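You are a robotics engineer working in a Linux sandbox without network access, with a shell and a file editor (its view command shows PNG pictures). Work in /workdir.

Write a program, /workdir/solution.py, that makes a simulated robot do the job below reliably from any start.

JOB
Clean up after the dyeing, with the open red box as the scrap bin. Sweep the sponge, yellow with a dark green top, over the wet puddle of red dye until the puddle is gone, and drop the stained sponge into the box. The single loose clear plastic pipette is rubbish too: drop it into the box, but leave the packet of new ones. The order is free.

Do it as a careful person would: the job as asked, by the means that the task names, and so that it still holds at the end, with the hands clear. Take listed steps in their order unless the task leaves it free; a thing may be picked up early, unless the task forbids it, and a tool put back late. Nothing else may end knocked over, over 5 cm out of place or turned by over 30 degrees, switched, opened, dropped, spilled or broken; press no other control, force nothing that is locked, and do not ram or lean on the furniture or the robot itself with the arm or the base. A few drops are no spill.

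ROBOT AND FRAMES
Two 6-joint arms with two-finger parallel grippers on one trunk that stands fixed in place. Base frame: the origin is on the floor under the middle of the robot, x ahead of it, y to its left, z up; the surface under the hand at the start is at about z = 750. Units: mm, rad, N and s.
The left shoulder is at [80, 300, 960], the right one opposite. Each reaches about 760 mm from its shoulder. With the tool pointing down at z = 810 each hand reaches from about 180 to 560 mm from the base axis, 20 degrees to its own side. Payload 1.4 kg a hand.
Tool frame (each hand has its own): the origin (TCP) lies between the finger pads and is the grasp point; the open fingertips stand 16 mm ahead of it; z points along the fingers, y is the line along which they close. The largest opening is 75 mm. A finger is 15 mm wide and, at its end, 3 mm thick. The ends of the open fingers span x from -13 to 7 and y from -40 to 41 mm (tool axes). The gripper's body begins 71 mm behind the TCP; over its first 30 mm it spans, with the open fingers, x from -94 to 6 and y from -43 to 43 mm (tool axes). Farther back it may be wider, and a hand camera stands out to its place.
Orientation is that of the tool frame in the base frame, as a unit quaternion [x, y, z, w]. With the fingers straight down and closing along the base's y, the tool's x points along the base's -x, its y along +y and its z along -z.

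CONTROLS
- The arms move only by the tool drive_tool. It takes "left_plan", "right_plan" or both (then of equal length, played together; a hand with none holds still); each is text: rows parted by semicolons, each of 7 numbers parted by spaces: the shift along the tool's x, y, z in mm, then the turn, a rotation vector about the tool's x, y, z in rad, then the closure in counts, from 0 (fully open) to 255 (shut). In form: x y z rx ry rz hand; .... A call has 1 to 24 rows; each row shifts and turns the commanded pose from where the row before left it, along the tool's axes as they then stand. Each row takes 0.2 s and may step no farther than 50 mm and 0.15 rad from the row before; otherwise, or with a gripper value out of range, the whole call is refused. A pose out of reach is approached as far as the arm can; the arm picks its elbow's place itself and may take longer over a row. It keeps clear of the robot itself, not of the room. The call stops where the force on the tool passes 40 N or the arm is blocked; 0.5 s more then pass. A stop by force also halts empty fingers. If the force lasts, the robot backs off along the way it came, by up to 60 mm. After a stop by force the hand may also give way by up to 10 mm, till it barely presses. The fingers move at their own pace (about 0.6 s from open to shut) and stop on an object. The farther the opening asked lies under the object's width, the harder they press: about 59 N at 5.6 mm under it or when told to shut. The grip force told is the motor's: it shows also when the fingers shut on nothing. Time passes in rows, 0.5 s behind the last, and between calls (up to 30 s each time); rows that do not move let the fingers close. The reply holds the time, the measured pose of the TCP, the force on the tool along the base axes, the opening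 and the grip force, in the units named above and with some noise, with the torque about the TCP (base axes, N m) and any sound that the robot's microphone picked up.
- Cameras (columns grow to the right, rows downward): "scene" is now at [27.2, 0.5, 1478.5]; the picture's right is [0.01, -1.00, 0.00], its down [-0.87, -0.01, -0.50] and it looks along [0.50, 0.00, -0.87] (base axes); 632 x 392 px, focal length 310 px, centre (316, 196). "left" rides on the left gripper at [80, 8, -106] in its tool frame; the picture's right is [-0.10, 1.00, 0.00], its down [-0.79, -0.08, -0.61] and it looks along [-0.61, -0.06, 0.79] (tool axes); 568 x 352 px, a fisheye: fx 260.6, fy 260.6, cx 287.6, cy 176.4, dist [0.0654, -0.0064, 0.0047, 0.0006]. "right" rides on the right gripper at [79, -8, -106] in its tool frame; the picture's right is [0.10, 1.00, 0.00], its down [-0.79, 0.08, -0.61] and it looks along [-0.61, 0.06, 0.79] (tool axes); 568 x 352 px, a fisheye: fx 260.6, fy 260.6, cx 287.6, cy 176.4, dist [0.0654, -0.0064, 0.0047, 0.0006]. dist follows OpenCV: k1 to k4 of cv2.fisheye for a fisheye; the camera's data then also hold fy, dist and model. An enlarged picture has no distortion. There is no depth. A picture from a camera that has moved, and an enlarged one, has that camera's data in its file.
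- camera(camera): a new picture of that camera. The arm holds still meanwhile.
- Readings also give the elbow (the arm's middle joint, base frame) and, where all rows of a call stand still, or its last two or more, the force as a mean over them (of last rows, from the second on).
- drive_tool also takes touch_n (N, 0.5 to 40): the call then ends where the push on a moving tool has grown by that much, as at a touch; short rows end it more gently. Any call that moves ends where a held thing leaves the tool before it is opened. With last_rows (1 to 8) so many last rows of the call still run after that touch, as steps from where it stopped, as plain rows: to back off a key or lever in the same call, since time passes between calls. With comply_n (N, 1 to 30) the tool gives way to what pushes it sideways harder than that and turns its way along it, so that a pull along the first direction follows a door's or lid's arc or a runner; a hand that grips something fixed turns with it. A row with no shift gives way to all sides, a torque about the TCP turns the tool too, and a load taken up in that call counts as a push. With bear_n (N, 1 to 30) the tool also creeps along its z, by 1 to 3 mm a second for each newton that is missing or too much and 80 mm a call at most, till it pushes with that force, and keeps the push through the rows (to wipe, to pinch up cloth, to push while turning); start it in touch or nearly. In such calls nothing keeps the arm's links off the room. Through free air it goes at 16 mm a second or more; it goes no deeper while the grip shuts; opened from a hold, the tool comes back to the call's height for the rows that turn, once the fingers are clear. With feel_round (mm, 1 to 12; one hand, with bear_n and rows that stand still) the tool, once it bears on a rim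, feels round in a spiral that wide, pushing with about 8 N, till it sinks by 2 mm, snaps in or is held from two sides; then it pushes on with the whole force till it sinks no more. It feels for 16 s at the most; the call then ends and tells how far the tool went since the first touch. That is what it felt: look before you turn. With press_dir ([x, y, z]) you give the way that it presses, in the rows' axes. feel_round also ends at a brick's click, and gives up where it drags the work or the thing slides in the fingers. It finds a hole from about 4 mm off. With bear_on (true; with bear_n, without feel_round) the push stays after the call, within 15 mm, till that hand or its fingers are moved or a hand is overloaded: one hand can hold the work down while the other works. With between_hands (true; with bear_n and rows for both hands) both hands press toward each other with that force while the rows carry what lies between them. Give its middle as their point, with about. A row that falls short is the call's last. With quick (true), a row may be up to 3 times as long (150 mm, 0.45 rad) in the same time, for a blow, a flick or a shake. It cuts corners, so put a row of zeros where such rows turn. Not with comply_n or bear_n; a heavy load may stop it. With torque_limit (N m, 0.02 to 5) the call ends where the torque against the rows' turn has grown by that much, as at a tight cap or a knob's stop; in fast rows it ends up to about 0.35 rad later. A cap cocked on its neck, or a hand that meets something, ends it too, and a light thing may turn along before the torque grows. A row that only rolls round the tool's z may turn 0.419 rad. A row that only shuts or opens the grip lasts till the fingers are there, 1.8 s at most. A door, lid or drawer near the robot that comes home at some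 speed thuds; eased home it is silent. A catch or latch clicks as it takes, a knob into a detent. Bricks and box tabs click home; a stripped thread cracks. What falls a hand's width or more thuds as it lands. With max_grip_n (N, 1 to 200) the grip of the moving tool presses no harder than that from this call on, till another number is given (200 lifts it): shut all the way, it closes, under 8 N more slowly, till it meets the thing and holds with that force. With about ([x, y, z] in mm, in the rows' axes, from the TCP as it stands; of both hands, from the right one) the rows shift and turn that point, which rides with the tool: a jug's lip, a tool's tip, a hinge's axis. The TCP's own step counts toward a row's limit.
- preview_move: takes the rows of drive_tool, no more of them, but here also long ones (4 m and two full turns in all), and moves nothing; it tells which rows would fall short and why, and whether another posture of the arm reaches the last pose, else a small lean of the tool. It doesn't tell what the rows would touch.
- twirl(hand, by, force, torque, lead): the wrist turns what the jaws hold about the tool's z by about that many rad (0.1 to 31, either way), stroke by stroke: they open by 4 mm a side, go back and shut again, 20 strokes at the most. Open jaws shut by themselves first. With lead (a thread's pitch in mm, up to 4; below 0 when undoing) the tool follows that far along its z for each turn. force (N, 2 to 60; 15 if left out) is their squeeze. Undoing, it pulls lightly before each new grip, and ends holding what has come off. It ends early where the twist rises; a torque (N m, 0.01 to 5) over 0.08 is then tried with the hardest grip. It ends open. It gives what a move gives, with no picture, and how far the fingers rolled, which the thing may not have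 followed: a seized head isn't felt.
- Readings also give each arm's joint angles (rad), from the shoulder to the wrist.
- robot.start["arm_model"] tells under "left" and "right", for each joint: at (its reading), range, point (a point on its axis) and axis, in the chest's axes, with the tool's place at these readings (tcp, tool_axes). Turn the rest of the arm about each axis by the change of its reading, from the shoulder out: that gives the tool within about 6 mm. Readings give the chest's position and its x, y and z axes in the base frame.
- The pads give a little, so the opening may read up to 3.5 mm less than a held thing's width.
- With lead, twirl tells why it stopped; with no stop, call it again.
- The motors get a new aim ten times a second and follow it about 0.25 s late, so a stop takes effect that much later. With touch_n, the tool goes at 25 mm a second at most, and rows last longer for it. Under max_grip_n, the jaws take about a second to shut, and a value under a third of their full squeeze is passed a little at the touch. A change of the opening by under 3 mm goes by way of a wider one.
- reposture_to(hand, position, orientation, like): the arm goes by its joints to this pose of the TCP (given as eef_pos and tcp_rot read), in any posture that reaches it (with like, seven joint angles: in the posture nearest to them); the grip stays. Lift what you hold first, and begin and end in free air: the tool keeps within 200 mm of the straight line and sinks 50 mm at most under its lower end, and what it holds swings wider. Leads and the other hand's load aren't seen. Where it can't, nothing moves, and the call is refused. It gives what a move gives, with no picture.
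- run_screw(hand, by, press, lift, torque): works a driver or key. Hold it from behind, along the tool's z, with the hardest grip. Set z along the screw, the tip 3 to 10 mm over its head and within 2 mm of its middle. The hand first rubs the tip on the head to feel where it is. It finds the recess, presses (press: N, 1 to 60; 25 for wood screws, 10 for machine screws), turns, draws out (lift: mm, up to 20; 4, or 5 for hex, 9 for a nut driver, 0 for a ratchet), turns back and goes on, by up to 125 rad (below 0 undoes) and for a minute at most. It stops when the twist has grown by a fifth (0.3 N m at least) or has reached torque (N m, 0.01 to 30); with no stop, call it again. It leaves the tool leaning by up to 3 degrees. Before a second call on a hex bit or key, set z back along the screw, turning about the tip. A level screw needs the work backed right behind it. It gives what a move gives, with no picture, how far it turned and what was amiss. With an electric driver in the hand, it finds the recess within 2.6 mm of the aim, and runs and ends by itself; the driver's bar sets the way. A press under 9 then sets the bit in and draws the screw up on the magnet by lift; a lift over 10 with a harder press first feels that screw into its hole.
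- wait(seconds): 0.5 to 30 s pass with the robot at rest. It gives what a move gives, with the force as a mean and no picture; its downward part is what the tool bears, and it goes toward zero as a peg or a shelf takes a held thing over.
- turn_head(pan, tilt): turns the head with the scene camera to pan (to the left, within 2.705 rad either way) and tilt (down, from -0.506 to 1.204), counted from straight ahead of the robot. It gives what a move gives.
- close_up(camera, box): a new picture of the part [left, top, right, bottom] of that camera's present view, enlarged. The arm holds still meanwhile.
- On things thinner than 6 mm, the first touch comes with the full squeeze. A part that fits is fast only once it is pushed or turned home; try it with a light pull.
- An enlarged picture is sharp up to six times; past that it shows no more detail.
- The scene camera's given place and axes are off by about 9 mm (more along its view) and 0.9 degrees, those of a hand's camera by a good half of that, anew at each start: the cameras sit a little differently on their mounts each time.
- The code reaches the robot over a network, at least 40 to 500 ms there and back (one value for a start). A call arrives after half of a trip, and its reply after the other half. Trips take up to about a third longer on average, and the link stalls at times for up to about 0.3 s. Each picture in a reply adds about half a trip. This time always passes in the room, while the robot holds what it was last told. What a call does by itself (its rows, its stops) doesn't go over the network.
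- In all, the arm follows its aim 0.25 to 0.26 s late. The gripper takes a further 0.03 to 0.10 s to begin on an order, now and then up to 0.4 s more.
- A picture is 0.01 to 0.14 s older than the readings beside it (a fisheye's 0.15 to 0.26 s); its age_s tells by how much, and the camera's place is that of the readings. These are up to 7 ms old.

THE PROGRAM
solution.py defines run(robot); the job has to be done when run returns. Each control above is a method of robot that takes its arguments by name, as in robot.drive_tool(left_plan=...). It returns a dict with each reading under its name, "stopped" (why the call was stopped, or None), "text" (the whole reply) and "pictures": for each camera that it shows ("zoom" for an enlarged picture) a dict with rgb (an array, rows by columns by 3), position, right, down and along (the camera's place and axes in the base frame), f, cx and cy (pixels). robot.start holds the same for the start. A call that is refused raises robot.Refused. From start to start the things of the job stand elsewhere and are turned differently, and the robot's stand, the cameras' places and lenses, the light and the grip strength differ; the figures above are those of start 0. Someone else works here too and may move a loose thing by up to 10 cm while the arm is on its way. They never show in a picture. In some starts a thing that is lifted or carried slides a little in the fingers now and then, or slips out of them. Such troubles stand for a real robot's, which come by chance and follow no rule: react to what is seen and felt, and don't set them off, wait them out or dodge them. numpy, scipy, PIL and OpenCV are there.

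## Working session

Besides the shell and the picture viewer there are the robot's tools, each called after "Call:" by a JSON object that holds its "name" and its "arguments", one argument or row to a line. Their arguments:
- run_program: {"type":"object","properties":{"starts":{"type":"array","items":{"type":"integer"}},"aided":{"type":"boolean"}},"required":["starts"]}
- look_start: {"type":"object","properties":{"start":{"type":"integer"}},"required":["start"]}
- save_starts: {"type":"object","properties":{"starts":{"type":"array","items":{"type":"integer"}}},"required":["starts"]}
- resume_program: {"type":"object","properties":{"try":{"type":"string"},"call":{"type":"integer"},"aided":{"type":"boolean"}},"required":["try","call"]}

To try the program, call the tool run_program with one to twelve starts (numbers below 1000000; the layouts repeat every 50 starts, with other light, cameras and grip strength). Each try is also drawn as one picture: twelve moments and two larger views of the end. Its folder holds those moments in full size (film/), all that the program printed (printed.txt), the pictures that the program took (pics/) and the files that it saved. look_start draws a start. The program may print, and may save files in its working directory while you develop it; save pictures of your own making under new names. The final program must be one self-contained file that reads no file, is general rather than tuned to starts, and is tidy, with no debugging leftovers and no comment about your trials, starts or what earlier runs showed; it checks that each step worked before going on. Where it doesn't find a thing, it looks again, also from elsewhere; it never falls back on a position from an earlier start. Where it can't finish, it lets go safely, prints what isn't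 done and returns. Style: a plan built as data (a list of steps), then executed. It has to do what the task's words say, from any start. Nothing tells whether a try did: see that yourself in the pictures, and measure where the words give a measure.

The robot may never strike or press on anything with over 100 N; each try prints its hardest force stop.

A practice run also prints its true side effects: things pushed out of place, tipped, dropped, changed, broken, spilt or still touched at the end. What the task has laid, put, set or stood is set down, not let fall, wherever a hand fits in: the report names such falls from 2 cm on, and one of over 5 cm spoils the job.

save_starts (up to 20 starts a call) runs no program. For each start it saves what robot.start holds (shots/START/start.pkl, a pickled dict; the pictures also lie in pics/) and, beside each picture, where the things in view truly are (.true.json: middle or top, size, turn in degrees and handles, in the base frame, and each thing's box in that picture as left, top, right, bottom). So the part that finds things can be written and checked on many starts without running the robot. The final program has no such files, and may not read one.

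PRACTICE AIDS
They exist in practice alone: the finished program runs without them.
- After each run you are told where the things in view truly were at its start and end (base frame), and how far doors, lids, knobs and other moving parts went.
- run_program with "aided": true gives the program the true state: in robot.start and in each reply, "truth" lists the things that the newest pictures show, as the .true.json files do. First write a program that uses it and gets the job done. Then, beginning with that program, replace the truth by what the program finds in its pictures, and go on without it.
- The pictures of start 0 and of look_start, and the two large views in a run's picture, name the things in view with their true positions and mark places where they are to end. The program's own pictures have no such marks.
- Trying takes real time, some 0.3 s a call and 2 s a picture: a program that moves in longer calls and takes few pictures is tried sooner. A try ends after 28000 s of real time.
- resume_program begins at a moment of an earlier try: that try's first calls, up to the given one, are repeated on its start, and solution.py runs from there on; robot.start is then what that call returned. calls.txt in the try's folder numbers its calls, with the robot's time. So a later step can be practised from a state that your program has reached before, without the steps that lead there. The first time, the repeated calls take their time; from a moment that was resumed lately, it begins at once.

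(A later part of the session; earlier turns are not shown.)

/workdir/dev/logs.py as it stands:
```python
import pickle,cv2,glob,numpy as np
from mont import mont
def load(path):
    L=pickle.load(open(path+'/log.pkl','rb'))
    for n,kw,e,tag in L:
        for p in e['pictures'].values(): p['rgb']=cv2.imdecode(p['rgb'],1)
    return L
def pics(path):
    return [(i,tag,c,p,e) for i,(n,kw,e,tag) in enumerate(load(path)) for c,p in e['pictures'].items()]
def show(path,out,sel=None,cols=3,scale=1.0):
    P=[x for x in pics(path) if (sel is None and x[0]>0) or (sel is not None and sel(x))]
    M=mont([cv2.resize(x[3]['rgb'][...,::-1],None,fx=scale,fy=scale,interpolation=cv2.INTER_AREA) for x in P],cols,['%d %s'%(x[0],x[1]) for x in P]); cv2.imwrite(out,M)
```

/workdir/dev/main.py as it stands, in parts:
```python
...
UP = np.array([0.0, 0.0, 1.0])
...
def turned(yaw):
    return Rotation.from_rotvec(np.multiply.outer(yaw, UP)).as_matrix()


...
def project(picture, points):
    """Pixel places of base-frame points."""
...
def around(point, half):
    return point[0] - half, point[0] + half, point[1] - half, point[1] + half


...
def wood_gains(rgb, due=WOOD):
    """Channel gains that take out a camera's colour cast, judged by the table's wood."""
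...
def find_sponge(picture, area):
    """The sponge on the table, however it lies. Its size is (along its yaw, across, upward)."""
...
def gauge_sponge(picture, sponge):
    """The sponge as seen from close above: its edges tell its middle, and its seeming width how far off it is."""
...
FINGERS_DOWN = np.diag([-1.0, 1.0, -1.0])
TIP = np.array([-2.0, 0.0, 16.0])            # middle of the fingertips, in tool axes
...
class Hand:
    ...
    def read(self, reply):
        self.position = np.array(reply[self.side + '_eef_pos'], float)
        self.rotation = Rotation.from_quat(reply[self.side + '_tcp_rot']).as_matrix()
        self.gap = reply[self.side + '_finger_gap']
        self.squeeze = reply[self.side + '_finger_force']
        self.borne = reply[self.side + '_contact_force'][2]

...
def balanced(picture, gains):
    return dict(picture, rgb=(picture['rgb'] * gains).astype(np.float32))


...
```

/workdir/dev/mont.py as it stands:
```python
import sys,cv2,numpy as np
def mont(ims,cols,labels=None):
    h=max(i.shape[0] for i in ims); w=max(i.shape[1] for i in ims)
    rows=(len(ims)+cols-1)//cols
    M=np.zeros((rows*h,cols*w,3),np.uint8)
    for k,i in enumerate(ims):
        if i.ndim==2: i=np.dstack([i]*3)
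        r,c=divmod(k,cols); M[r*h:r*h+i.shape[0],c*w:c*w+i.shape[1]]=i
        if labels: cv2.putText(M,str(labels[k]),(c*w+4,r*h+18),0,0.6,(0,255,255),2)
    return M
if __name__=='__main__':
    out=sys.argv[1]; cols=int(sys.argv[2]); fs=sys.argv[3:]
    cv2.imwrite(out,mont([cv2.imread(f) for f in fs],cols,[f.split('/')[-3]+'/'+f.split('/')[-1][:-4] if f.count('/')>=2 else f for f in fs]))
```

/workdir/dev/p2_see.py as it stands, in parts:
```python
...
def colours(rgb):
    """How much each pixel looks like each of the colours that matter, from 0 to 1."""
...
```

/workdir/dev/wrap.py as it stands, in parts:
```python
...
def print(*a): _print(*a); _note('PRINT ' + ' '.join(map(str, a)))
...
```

View /workdir/out/m.png

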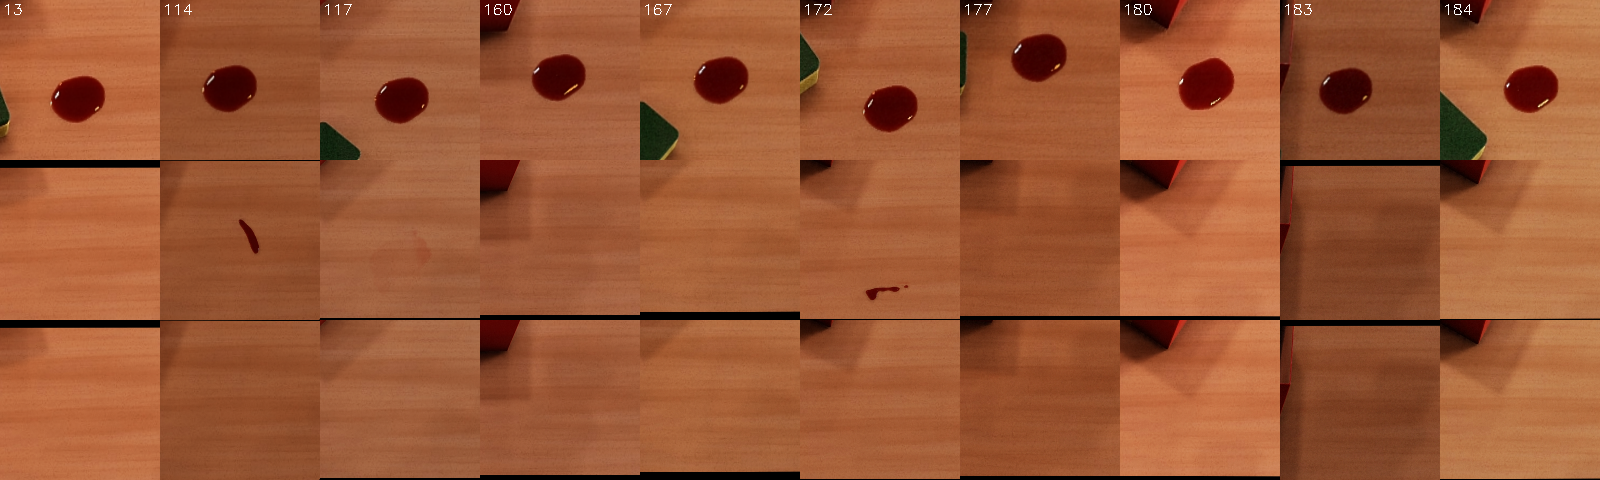

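```bash
cd /workdir/dev && cat > t_sp5.py <<'E'
import sys
from logs import *
from main import *
L=load('../runs/'+sys.argv[1]); tr=open('../runs/'+sys.argv[1]+'/trace.txt').read().splitlines()
a,b=int(sys.argv[2]),int(sys.argv[3])
for i in range(a,b):
    n,kw,e,tag=L[i]
    for l in tr:
        if int(l.split()[0])==i and ('gauge' in l or 'sponge_grasp' in l or 'find_sponge' in l): print('     ',l.split(' ',2)[2][:62])
    if 'right_eef_pos' not in e: continue
    s={t['name']:t for t in e.get('truth',[])}.get('sponge',{})
    R=Rotation.from_quat(e['right_tcp_rot']).as_matrix()
    ypr=np.round(Rotation.from_matrix(R@FINGERS_DOWN).as_euler('ZXY',degrees=True)[[0,2,1]]*[1,-1,1]).astype(int)
    print(i,'tip',np.round(np.array(e['right_eef_pos'])+R@TIP,1),ypr,'gap',e['right_finger_gap'],'F',np.round(e['right_contact_force']).astype(int),s.get('centre'),s.get('top_z'))
E
python t_sp5.py 032_start114 54 70;python t_sp5.py 032_start184 130 147; python t_sp5.py 032_start172 209 226
```

```text
      find_sponge [389.1  17.6 766. ] yaw 124 s 0.992 [90. 60. 32.]
      gauge_sponge [393.2  13.  771.7] yaw 124 s 0.992 [90. 60. 32.]
      sponge_grasp [397.   7. 779.] ypr[124.  21.   0.] cost 15 alon
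55 tip [393.6  15.4 795.4] [124  21   0] gap 74.9 F [4 3 2] [393.0, -5.0, 766.0] 782.0
      find_sponge [388.5  15.7 766. ] yaw 124 s 0.993 [90. 60. 32.]
      gauge_sponge [392.7  11.2 770.9] yaw 124 s 0.993 [90. 60. 32.]
      sponge_grasp [397.   5. 778.] ypr[124.  21.   0.] cost 15 alon
57 tip [389.5  11.2 789. ] [124  21   1] gap 74.9 F [1 2 1] [393.0, -5.0, 766.0] 782.0
58 tip [390.6  10.5 788.3] [124  21   0] gap 74.9 F [ 8  6 -2] [393.0, -5.0, 766.0] 782.0
59 tip [389.5   7.7 790.7] [124  21   1] gap 74.9 F [-2 -1 -2] [393.0, -5.0, 766.0] 782.0
60 tip [395.1  11.2 797.2] [123  21  -1] gap 74.9 F [-2 -1  0] [393.0, -5.0, 766.0] 782.0
61 tip [394.8  12.3 797. ] [124  21  -1] gap 74.9 F [ 2  2 -1] [393.0, -5.0, 766.0] 782.0
      find_sponge [388.9  16.  766. ] yaw 124 s 0.994 [90. 60. 32.]
      gauge_sponge [393.7  10.3 772. ] yaw 124 s 0.994 [90. 60. 32.]
63 tip [396.1  12.9 779.5] [124  21  -1] gap 74.9 F [-2  0  3] [393.0, -5.0, 767.0] 784.0
64 tip [389.9   9.  765.5] [124  21   1] gap 74.9 F [-3 -2  4] [386.0, -9.0, 775.0] 803.0
65 tip [389.6   7.9 762.9] [123  21   1] gap 74.9 F [ 0 -1  3] [384.0, -11.0, 777.0] 807.0
66 tip [390.6   9.  762.5] [123  21   1] gap 74.9 F [4 2 2] [385.0, -10.0, 776.0] 807.0
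67 tip [390.9   7.9 763.1] [123  21   1] gap 74.9 F [-1  0  2] [385.0, -10.0, 776.0] 806.0
68 tip [393.9  10.1 764.9] [124  21   0] gap 74.9 F [1 2 2] [389.0, -8.0, 773.0] 799.0
69 tip [391.8   9.1 765.7] [124  21   1] gap 28.5 F [-5 -2  4] [389.0, -7.0, 770.0] 796.0
      find_sponge [ 473.  -102.8  766. ] yaw 49 s 0.979 [90. 60. 32.
      sponge_grasp [ 468. -109.  773.] ypr[49. 21.  0.] cost 7 along
131 tip [ 470.1 -104.2  806.8] [49 21  0] gap 74.6 F [-6 -4  1] [468.0, -114.0, 766.0] 782.0
132 tip [ 474.4 -101.2  808.6] [50 21  0] gap 74.6 F [-3 -1  2] [468.0, -114.0, 766.0] 782.0
      find_sponge [ 471.4 -104.9  766. ] yaw 49 s 0.975 [90. 60. 32.
      gauge_sponge [ 466.6 -110.8  773.7] yaw 49 s 0.975 [90. 60. 32
      sponge_grasp [ 462. -117.  781.] ypr[49. 21.  0.] cost 5 along
134 tip [ 464.  -108.8  792.3] [49 20  0] gap 74.6 F [3 2 0] [468.0, -114.0, 766.0] 782.0
135 tip [ 465.3 -109.9  792.8] [49 21  0] gap 74.6 F [ 6  2 -2] [468.0, -114.0, 766.0] 782.0
136 tip [ 465.1 -111.2  797.2] [49 21  0] gap 74.6 F [ 6  3 -2] [468.0, -114.0, 766.0] 782.0
      find_sponge [ 472.  -106.5  766. ] yaw 49 s 0.978 [90. 60. 32.
      gauge_sponge [ 466.1 -114.3  774. ] yaw 49 s 0.978 [90. 60. 32
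      sponge_grasp [ 461. -120.  781.] ypr[49. 21.  0.] cost 5 along
138 tip [ 467.5 -114.   798.2] [49 21  0] gap 74.6 F [ 7  4 -2] [468.0, -114.0, 766.0] 782.0
      find_sponge [ 472.7 -106.8  766. ] yaw 49 s 0.976 [90. 60. 32.
      gauge_sponge [ 466.3 -114.1  774. ] yaw 49 s 0.976 [90. 60. 32
140 tip [ 471.9 -112.   782.1] [49 23 -1] gap 74.6 F [0 0 3] [468.0, -114.0, 767.0] 783.0
141 tip [ 466.8 -109.3  769.1] [50 22  1] gap 74.6 F [-3 -1  4] [462.0, -110.0, 774.0] 802.0
142 tip [ 466.1 -115.6  764.5] [49 21  0] gap 74.6 F [-3  0  3] [451.0, -106.0, 783.0] 815.0
143 tip [ 464.7 -118.1  760.9] [49 20  0] gap 23.9 F [0 0 2] [467.0, -122.0, 783.0] 816.0
144 tip [ 459.8 -123.1  804.9] [49 18  0] gap 22.4 F [ 1  1 -3] [462.0, -127.0, 826.0] 860.0
145 tip [ 465.3 -117.8  898.7] [49 20  0] gap 22.4 F [-2 -2 -3] [466.0, -122.0, 919.0] 953.0
209 tip [555.2 -17.7 833.2] [-54  21  16] gap 75.1 F [5 3 1] [577.0, -32.0, 766.0] 782.0
210 tip [555.9 -16.  835.4] [-54  21  17] gap 75.1 F [ 4  3 -1] [577.0, -32.0, 766.0] 782.0
211 tip [561.2 -13.8 850.2] [-55  21  19] gap 75.1 F [12  8  0] [577.0, -32.0, 766.0] 782.0
      find_sponge [584.6 -28.1 766. ] yaw 125 s 0.922 [90. 60. 32.]
      sponge_grasp [577. -24. 773.] ypr[-55.  21.  15.] cost 61 alon
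213 tip [583.6 -27.1 815. ] [-55  21  16] gap 75.1 F [-7 -5 -2] [577.0, -32.0, 766.0] 782.0
214 tip [586.8 -25.5 813.8] [-55  21  16] gap 75.1 F [-12  -6   0] [577.0, -32.0, 766.0] 782.0
215 tip [584.5 -28.1 807.2] [-55  21  15] gap 75.1 F [-4 -2  0] [577.0, -32.0, 766.0] 782.0
      find_sponge [584.9 -31.8 766. ] yaw 124 s 0.923 [90. 60. 32.]
      gauge_sponge [577.3 -21.7 777.3] yaw 124 s 0.923 [90. 60. 32.]
      sponge_grasp [570. -17. 784.] ypr[-56.  21.  15.] cost 60 alon
217 tip [572.5 -28.9 783.9] [-56  21  12] gap 75.1 F [ 1 -1 -1] [577.0, -32.0, 766.0] 782.0
218 tip [578.6 -21.3 801.5] [-57  21  16] gap 75.1 F [5 2 0] [577.0, -32.0, 766.0] 782.0
      find_sponge [582.  -31.9 766. ] yaw 123 s 0.922 [90. 60. 32.]
      gauge_sponge [574.8 -19.2 777.6] yaw 123 s 0.922 [90. 60. 32.]
220 tip [576.3 -16.6 782.3] [-56  21  16] gap 75.1 F [8 6 0] [577.0, -32.0, 766.0] 782.0
221 tip [575.4 -18.1 773.1] [-56  21  15] gap 75.1 F [-2 -1  0] [577.0, -32.0, 766.0] 782.0
222 tip [577.8 -18.9 777.4] [-56  22  15] gap 24.6 F [-6 -4  3] [581.0, -30.0, 768.0] 790.0
223 tip [575.  -18.9 823.8] [-56  21  15] gap 9.2 F [-12  -9  -1] [584.0, -19.0, 800.0] 836.0
224 tip [555.7 -31.7 890.4] [-56  21  14] gap 6.2 F [ 7  4 -1] [564.0, -31.0, 866.0] 902.0
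225 tip [557.8 -29.9 908.9] [-57  21  16] gap 6.2 F [10  6  1] [567.0, -29.0, 884.0] 919.0
```

```bash
cd /workdir/dev && ls ../runs/031_start167/pics | tail -18 | head -4; cat > t_sp6.py <<'E'
import json,glob
from logs import *
from main import *
L=load('../runs/030_start167'); g=wood_gains(L[0][2]['pictures']['right']['rgb']); shift=np.array([-3,-3.4,0.2])
P=[[338.6,-84.8,806.3,0.314,0.932,-0.058,0.171],[337.9,-84.0,801.9,0.313,0.933,-0.057,0.171],[338.2,-84.0,796.4,0.313,0.933,-0.057,0.171],[338.6,-83.7,792.6,0.313,0.933,-0.057,0.171],[338.7,-83.3,788.6,0.313,0.932,-0.055,0.172]]
F=sorted(glob.glob('../runs/031_start167/pics/*right.png'))[-8:]; V=[]
for f,q in zip(F,P):
    p=json.load(open(f[:-4]+'.json')); p={k:(np.array(v) if isinstance(v,list) else v) for k,v in p.items()}; p['rgb']=cv2.imread(f)[...,::-1]; p=balanced(p,g)
    R=Rotation.from_quat(q[3:]).as_matrix(); p['position']=p['position']+R@shift; tip=q[:3]+R@TIP
    s=find_sponge(p,around(tip,130)); t=gauge_sponge(p,s)
    print(f[-13:],((s.place+16*UP-tip)@R).round(1),((t.place+16*UP-tip)@R).round(1),t.place.round(1),np.degrees(s.yaw).round())
im=cv2.resize(np.clip(255*(p['rgb'][...,::-1]/255)**.6,0,255).astype(np.uint8),None,fx=6,fy=6,interpolation=cv2.INTER_CUBIC)
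for side in(-1,1):
  for x in (4,-4,-11):
    for y in (37.5,40.5):
        u=project(p,q[:3]+R@[x,side*y,16])*6; cv2.circle(im,tuple(u.astype(int)),3,(255,255,0),-1)
cv2.imwrite('../out/m.png',im[600:1200,1150:2350])
E
python t_sp6.py
```

```text
081_right.json
081_right.png
083_right.json
083_right.png
081_right.png [6.3 3.  8.4] [ 3.4  3.7 13.7] [348.2 -87.4 762.1] 143.0
083_right.png [3.8 3.2 4.6] [ 0.3  3.9 10.5] [349.  -87.5 761.7] 143.0
085_right.png [ 1.8  3.3 -0.5] [-2.3  4.4  6. ] [350.2 -87.6 761.4] 143.0
087_right.png [ 0.8  3.2 -4.2] [-3.4  3.7  2.2] [350.  -87.6 761.5] 142.0
090_right.png [-0.9  3.  -7.8] [-5.9  3.  -0.6] [350.8 -88.6 761. ] 142.0
```

View /workdir/out/m.png

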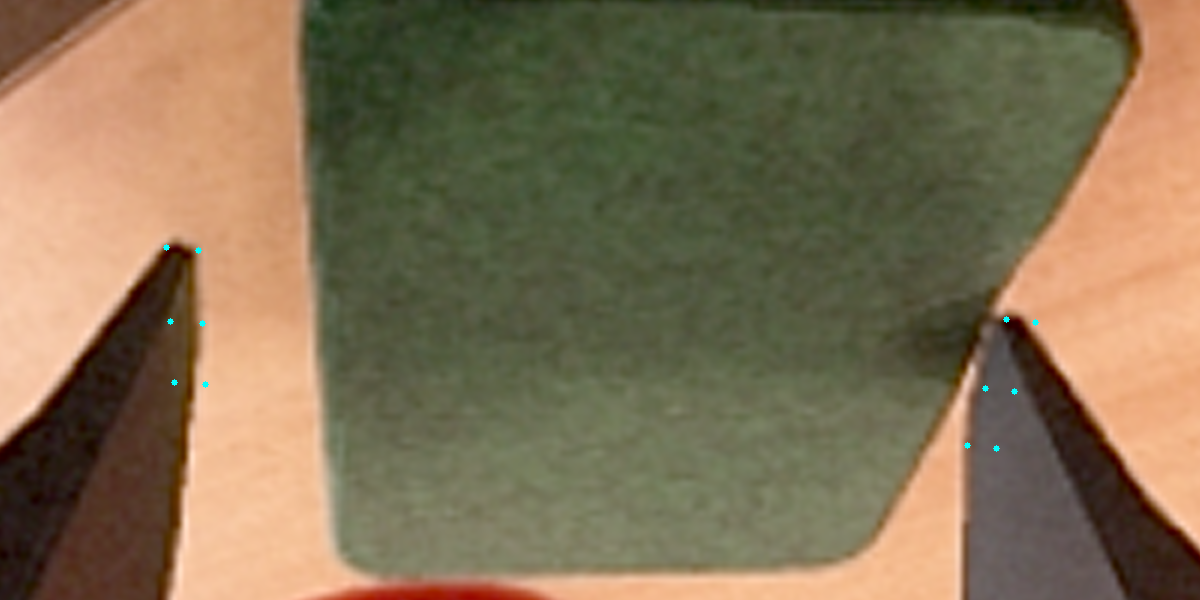

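```bash
cd /workdir/dev && cat >> t_sp6.py <<'E'
c=colours(p['rgb']); m=cv2.resize(c['green']+c['yellow'],None,fx=6,fy=6)
im[abs(m-0.5)<0.12]=(0,0,255)
for th,col in ((s,(255,0,255)),(t,(255,255,255))):
    pts=np.array([[-45,-30.5,16],[45,-30.5,16],[45,30.5,16],[-45,30.5,16],[-45,-30.5,16]]); pts=np.vstack([np.linspace(pts[i],pts[i+1],20) for i in range(4)])@turned(th.yaw).T+th.place
    cv2.polylines(im,[(project(p,pts)*6).astype(np.int32)],True,col,1); cv2.circle(im,tuple((project(p,th.place+16*UP)*6).astype(int)),4,col,-1)
cv2.circle(im,tuple((project(p,tip)*6).astype(int)),4,(0,255,255),-1)
cv2.imwrite('../out/m.png',im[300:1200,1150:2350]); print(p['position'],(p['position']-q[:3])@R, p['right']@R)
E
python t_sp6.py | tail -1
```

```text
[245.14171969 -25.54965282 860.06148787] [  76.90693413   -9.95540681 -105.74125032] [0.09687064 0.99527316 0.00193801]
```

View /workdir/out/m.png

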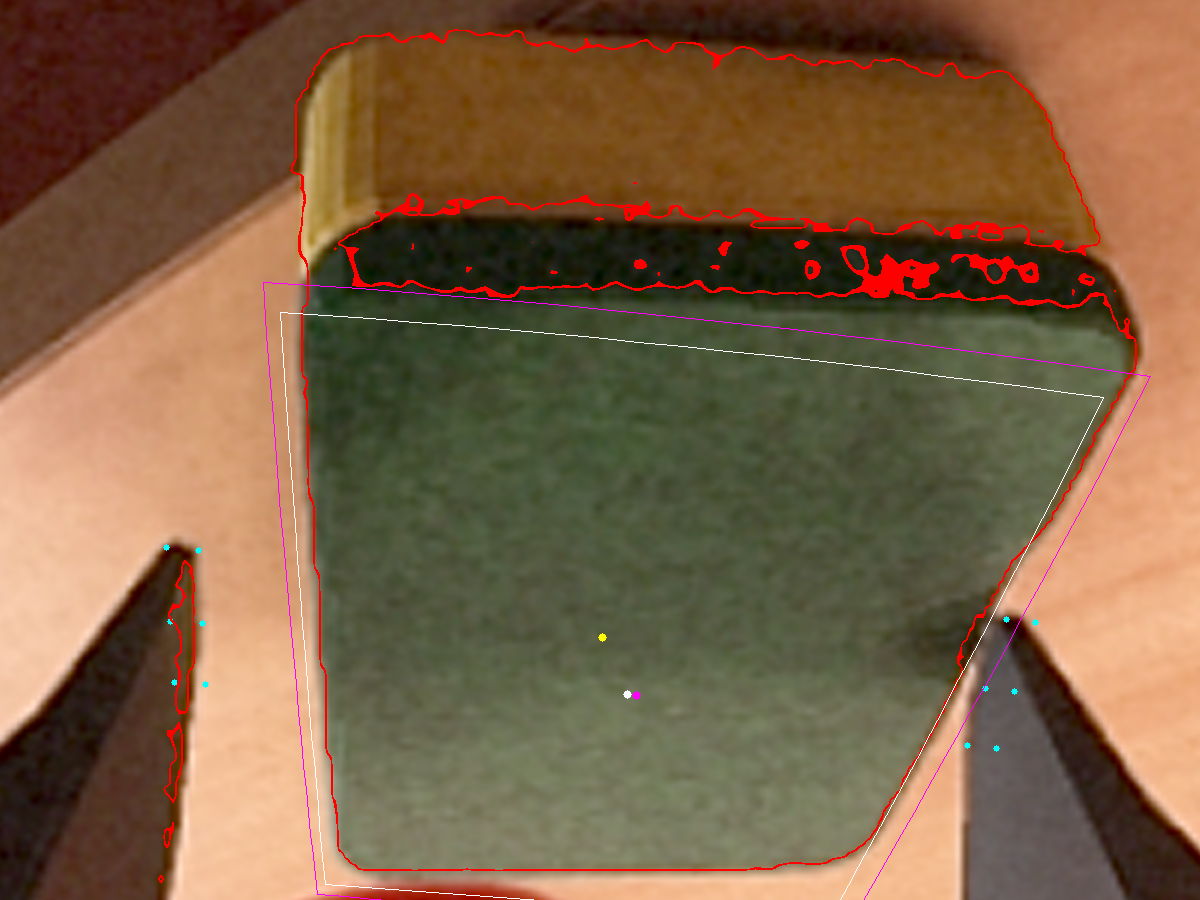

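```bash
cd /workdir/dev && python mk_sp.py >/dev/null && cat > t_sp7.py <<'E'
import pickle
from logs import *
from main import *
D=pickle.load(open('sp.pkl','rb')); V=[]
for name in ('032_start114','032_start184','032_start117','029_start179','032_start13','027_start133','028_start162','030_start155','029_start182','032_start172'):
    d=[d for d in D if d['run']==name][0]; p=dict(d['p']); p['rgb']=cv2.imdecode(p['rgb'],1)
    im=cv2.resize(np.clip(255*(p['rgb'][...,::-1]/255)**.6,0,255).astype(np.uint8),None,fx=7,fy=7,interpolation=cv2.INTER_CUBIC); C=[]
    for side in(-1,1):
        for x in (4,-4,-11):
            for y in (37.5,40.5):
                u=project(p,d['pos']+d['R']@[x,side*y,16])*7; cv2.circle(im,tuple(u.astype(int)),2,(255,255,0),-1)
        u=(project(p,d['pos']+d['R']@[4,side*39,16])*7).astype(int); C.append(im[u[1]-50:u[1]+200,u[0]-90:u[0]+90])
    c=np.hstack(C).copy(); cv2.putText(c,name,(2,14),0,0.5,(255,255,255)); V.append(c)
cv2.imwrite('../out/m.png',np.vstack([np.hstack(V[:5]),np.hstack(V[5:])]))
E
python t_sp7.py
```

```text
(no output)
```

View /workdir/out/m.png

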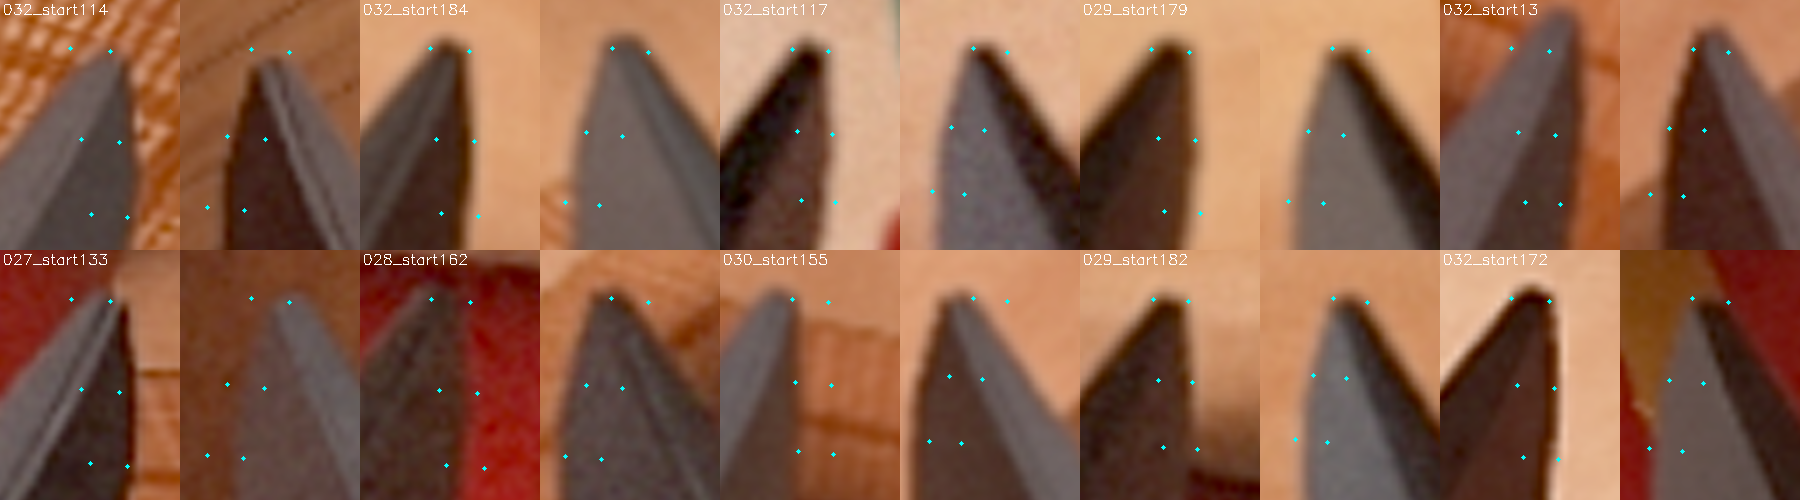

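```bash
cd /workdir/dev && cat > t_sp8.py <<'E'
import pickle,glob
from logs import *
from main import *
for run in ['030_start155','027_start133','032_start114','032_start184','032_start13','030_start167']:
    L=pickle.load(open('../runs/'+run+'/log.pkl','rb')); out=[]
    for i,(n,kw,e,tag) in enumerate(L):
        if 'right_eef_pos' in e: pos=np.array(e['right_eef_pos']); R=Rotation.from_quat(e['right_tcp_rot']).as_matrix()
        if 'right' in e['pictures']:
            p=e['pictures']['right']; C=np.array([p['right'],p['down'],p['along']]).T
            if i==0: M=R.T@C; t=(np.array(p['position'])-pos)@R; print(run,t.round(1),list(e.keys())[:0])
            R2=C@M.T; pos2=np.array(p['position'])-R2@t
            print('  ',i,tag.split('/')[-1][:8],((pos2+R2@TIP-pos-R@TIP)@R).round(1),np.degrees(Rotation.from_matrix(R.T@R2).as_rotvec()).round(1))
print(L[57][2].keys(), L[57][2]['text'], L[57][2]['pictures']['right'].keys(), L[57][2]['pictures']['right']['position'], L[57][2]['pictures']['right']['right'])
E
python t_sp8.py | cut -c1-600
```

```text
030_start155 [  78.4   -7.  -107. ] []
   0  [0. 0. 0.] [0. 0. 0.]
   9 get_read [0.6 0.2 0.1] [ 0.1 -0.1 -0.1]
   53 hover [ 0.5 -1.9  0.1] [ 0.1  0.1 -0.1]
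   59 straddle [ 0.9 -2.1  0.2] [0.1 0.  0. ]
   63 straddle [ 1.  -2.3  0.6] [ 0.1  0.1 -0.1]
   126 drop_in_ [ 0.1 -0.4  1.2] [ 0.  0. -0.]
027_start133 [  80.1   -8.6 -107.1] []
   0  [-0. -0. -0.] [-0.  0.  0.]
   8 get_read [-0.4 -0.3  0.3] [-0.  -0.   0.1]
   48 hover [ 0.   1.6 -0.5] [-0.2 -0.  -0. ]
   51 straddle [-0.4  2.2 -0.3] [-0.2 -0.  -0. ]
   53 straddle [ 0.2  1.4 -0.7] [-0.2 -0.1  0.1]
   117 drop_in_ [ 0.2  1.7 -0.1] [-0.2 -0.  -0. ]
032_start114 [  80.3   -8.  -106.9] []
   0  [ 0. -0. -0.] [-0.  0.  0.]
   9 get_read [-0.5 -0.7 -0.1] [ 0.1 -0.1  0.1]
   52 hover [-1.5  0.7  0.2] [ 0.1 -0.1 -0. ]
   54 straddle [-1.9  0.1  0.1] [ 0.3 -0.1  0.1]
   56 straddle [-1.9  0.9  0.2] [ 0.1 -0.1  0. ]
   62 straddle [-1.4  0.7  0.2] [ 0.1 -0.1  0.1]
   165 drop_in_ [-0.6  0.2 -0.2] [ 0.1 -0.  -0. ]
032_start184 [  79.4   -8.5 -106.8] []
   0  [ 0. -0. -0.] [ 0.  0. -0.]
   9 get_read [-0.   0.6 -0.1] [ 0.   0.  -0.1]
   91 pipette_ [-0.4  0.2 -0. ] [-0.  -0.1 -0.1]
   94 pipette_ [-0.4  0.3 -0.3] [-0.1 -0.1  0. ]
   97 pipette_ [-0.4  0.1  0.3] [-0.   0.  -0.1]
   112 drop_in_ [-0.2  0.2  0. ] [ 0.   0.  -0.1]
   130 hover [ 0.4  0.8 -0.2] [-0.1  0.  -0.2]
   133 straddle [ 0.4 -0.  -0.3] [ 0. -0. -0.]
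   137 straddle [ 0.5 -0.   0.1] [ 0.   0.1 -0.1]
   139 straddle [-0.1  0.1 -0.1] [-0.  -0.1 -0.1]
   203 drop_in_ [-0.2  0.   0.2] [-0.1 -0.  -0.2]
032_start13 [  79.2   -6.9 -107.1] []
   0  [-0.  0.  0.] [ 0. -0.  0.]
   9 get_read [0.7 0.1 0.1] [-0.   0.2 -0. ]
   66 hover [0.5 2.1 4. ] [-0.6  0.2  0.2]
   69 straddle [-0.7 -2.   0.9] [ 0.1  0.1 -0.1]
   72 straddle [-0.7 -1.8  0.8] [ 0.2  0.1 -0. ]
   135 drop_in_ [ 1.4 -0.5  1.3] [0.1 0.2 0. ]
030_start167 [  79.5   -6.8 -106.9] []
   0  [ 0. -0. -0.] [ 0. -0.  0.]
   9 get_read [ 0.4 -0.2  0.3] [ 0.1 -0.1  0. ]
   57 hover [ 0.7 -0.4 -0.1] [ 0.1 -0.1 -0.1]
   60 straddle [-0.  -0.6  0.1] [ 0.1 -0.1  0. ]
   62 straddle [ 0.6 -0.6 -0.3] [ 0.1 -0.  -0.1]
   75 set_down [ 0.3 -0.3 -0.1] [ 0.  -0.1  0. ]
   88 hover [ 0.4 -0.5  0.2] [ 0.1 -0.  -0. ]
   90 straddle [ 0.3 -0.3 -0.1] [ 0.1 -0.  -0.1]
   92 straddle [ 0.3 -0.3 -0.1] [ 0.1  0.1 -0.1]
   117 set_down [ 0.1 -0.3  0. ] [ 0.1  0.1 -0.1]
   130 hover [ 0.3 -0.4  0.2] [ 0.2 -0.  -0. ]
   132 straddle [ 0.2 -0.2 -0.3] [-0. -0. -0.]
   135 straddle [ 0.3 -0.3  0. ] [ 0.   0.  -0.1]
   161 set_down [ 0.2 -0.4  0. ] [0.1 0.  0. ]
   174 hover [ 0.4 -0.3 -0.1] [ 0.1 -0.  -0.1]
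   176 straddle [ 0.1 -0.1 -0.2] [-0.  -0.  -0.1]
   179 straddle [ 0.3 -0.3 -0.2] [ 0.  -0.1 -0.1]
   182 straddle [-0.7 -0.7 -0.1] [0.1 0.  0.2]
   209 set_down [ 0.2 -0.3 -0.1] [ 0.   0.  -0.1]
   221 hover [ 0.3 -0.4 -0.3] [0.2 0.  0. ]
   223 straddle [ 0.4 -0.5  0. ] [ 0.1 -0.1 -0. ]
   227 straddle [ 0.2 -0.3 -0.3] [ 0.1 -0.1 -0.1]
   231 straddle [ 0.2 -0.4 -0.1] [0.1 0.  0. ]
   234 straddle [ 0.2 -0.3 -0.4] [ 0.1 -0.  -0. ]
   237 straddle [ 1.5 -0.1  0.1] [ 0.   0.  -0.2]
   240 straddle [ 0.5 -0.6  0. ] [ 0.1 -0.1 -0.1]
   243 straddle [ 0.2 -0.4 -0.2] [ 0.  -0.1 -0. ]
   250 hover [ 0.3 -0.  -0. ] [0.  0.  0.1]
   253 straddle [ 0.  -0.2 -0.1] [-0.1 -0.  -0.1]
   257 straddle [ 0.1 -0.3  0.1] [ 0.1 -0.  -0. ]
   260 straddle [ 1.4 -0.4  0.9] [ 0.3  0.  -0. ]
   265 straddle [ 0.5 -0.2 -0.3] [ 0. -0. -0.]
   268 straddle [ 0.5 -0.4 -0.1] [ 0.  -0.1  0. ]
   271 straddle [-0.  -0.3 -0. ] [ 0.   0.  -0.1]
   274 straddle [ 0.2 -0.4  0.6] [ 0.   0.  -0.1]
   282 hover [ 0.7 -0.3 -0.3] [0.1 0.  0. ]
   284 straddle [-0.3 -0.5 -0.2] [0.1 0.1 0.1]
   288 straddle [ 0.4 -0.3  0.1] [ 0. -0. -0.]
   293 straddle [ 0.3 -0.2 -0.2] [-0.  -0.1 -0.1]
   296 straddle [ 0.3 -0.1 -0.3] [ 0.1  0.  -0. ]
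   299 straddle [ 0.  -0.7  0.4] [ 0.1  0.1 -0. ]
   304 straddle [ 0.5 -0.2 -0.3] [-0.  -0.1 -0. ]
   306 straddle [ 0.1 -0.4  0. ] [ 0.   0.  -0.1]
   313 hover [-0.3 -0.5  0.1] [ 0.1 -0.   0.1]
   316 straddle [ 0.3 -0.5 -0.4] [0.1 0.  0. ]
   319 straddle [ 0.3 -1.3 -0.4] [ 0.2 -0.  -0.1]
   322 straddle [ 0.3 -0.3 -0.1] [ 0.2 -0.  -0. ]
   324 straddle [ 0.4 -0.3  0. ] [ 0.1 -0.  -0. ]
   327 straddle [ 0.5 -0.2 -0.1] [ 0.  -0.1 -0.2]
   329 straddle [-0.5 -0.4  0. ] [ 0.1  0.1 -0. ]
   333 straddle [ 0.3 -0.3  0. ] [ 0.1 -0.  -0.1]
   341 hover [-0.4 -1.  -0.1] [ 0.1 -0.1  0.1]
   343 straddle [-0.  -0.4 -0. ] [ 0.  -0.1 -0.1]
   346 straddle [ 0.4 -0.2  0.1] [ 0.1 -0.   0. ]
   349 straddle [ 0.4 -0.2 -0.1] [ 0.1  0.  -0.1]
   352 straddle [ 0.6 -0.4 -0.2] [ 0.1 -0.  -0.1]
   355 straddle [ 0.5  0.1 -0.7] [-0. -0. -0.]
   360 straddle [-0.2 -0.7 -0. ] [ 0.  -0.  -0.1]
   364 straddle [ 0.1 -0.5  0.1] [0.2 0.  0. ]
   372 hover [ 0.4 -0.4 -0.2] [-0.   0.  -0.1]
   374 straddle [-0.  -0.4  0. ] [ 0.   0.  -0.1]
   376 straddle [ 0.1 -0.2 -0.4] [-0. -0. -0.]
   379 straddle [-0.1  0.3 -1.2] [ 0. -0. -0.]
   382 straddle [ 0.3 -0.1  0.1] [ 0.  -0.  -0.1]
   388 straddle [ 0.6 -0.3 -0.1] [-0.   0.  -0.1]
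   390 straddle [ 0.4 -0.2 -0.2] [ 0.1  0.  -0.1]
   393 straddle [ 0.3 -0.2  0.2] [ 0.1 -0.  -0. ]
   401 hover [-0.  -0.3  0. ] [ 0.1 -0.   0. ]
   403 straddle [ 0.2 -0.5 -0.2] [ 0.1 -0.  -0.1]
   407 straddle [ 0.2 -0.4  0. ] [ 0.1  0.  -0.1]
   410 straddle [ 0.1 -0.7  0.1] [ 0.1  0.  -0.1]
   421 drop_in_ [ 0.3 -0.3  0.8] [ 0.  -0.1  0.1]
dict_keys(['stopped', 'text', 'taken', 'truth', 'pictures']) taken dict_keys(['position', 'right', 'down', 'along', 'f', 'cx', 'cy', 'fy', 'dist', 'model', 'age_s', 'rgb']) [221.5  19.1 935.7] [ 0.5673  0.8228 -0.0341]
```

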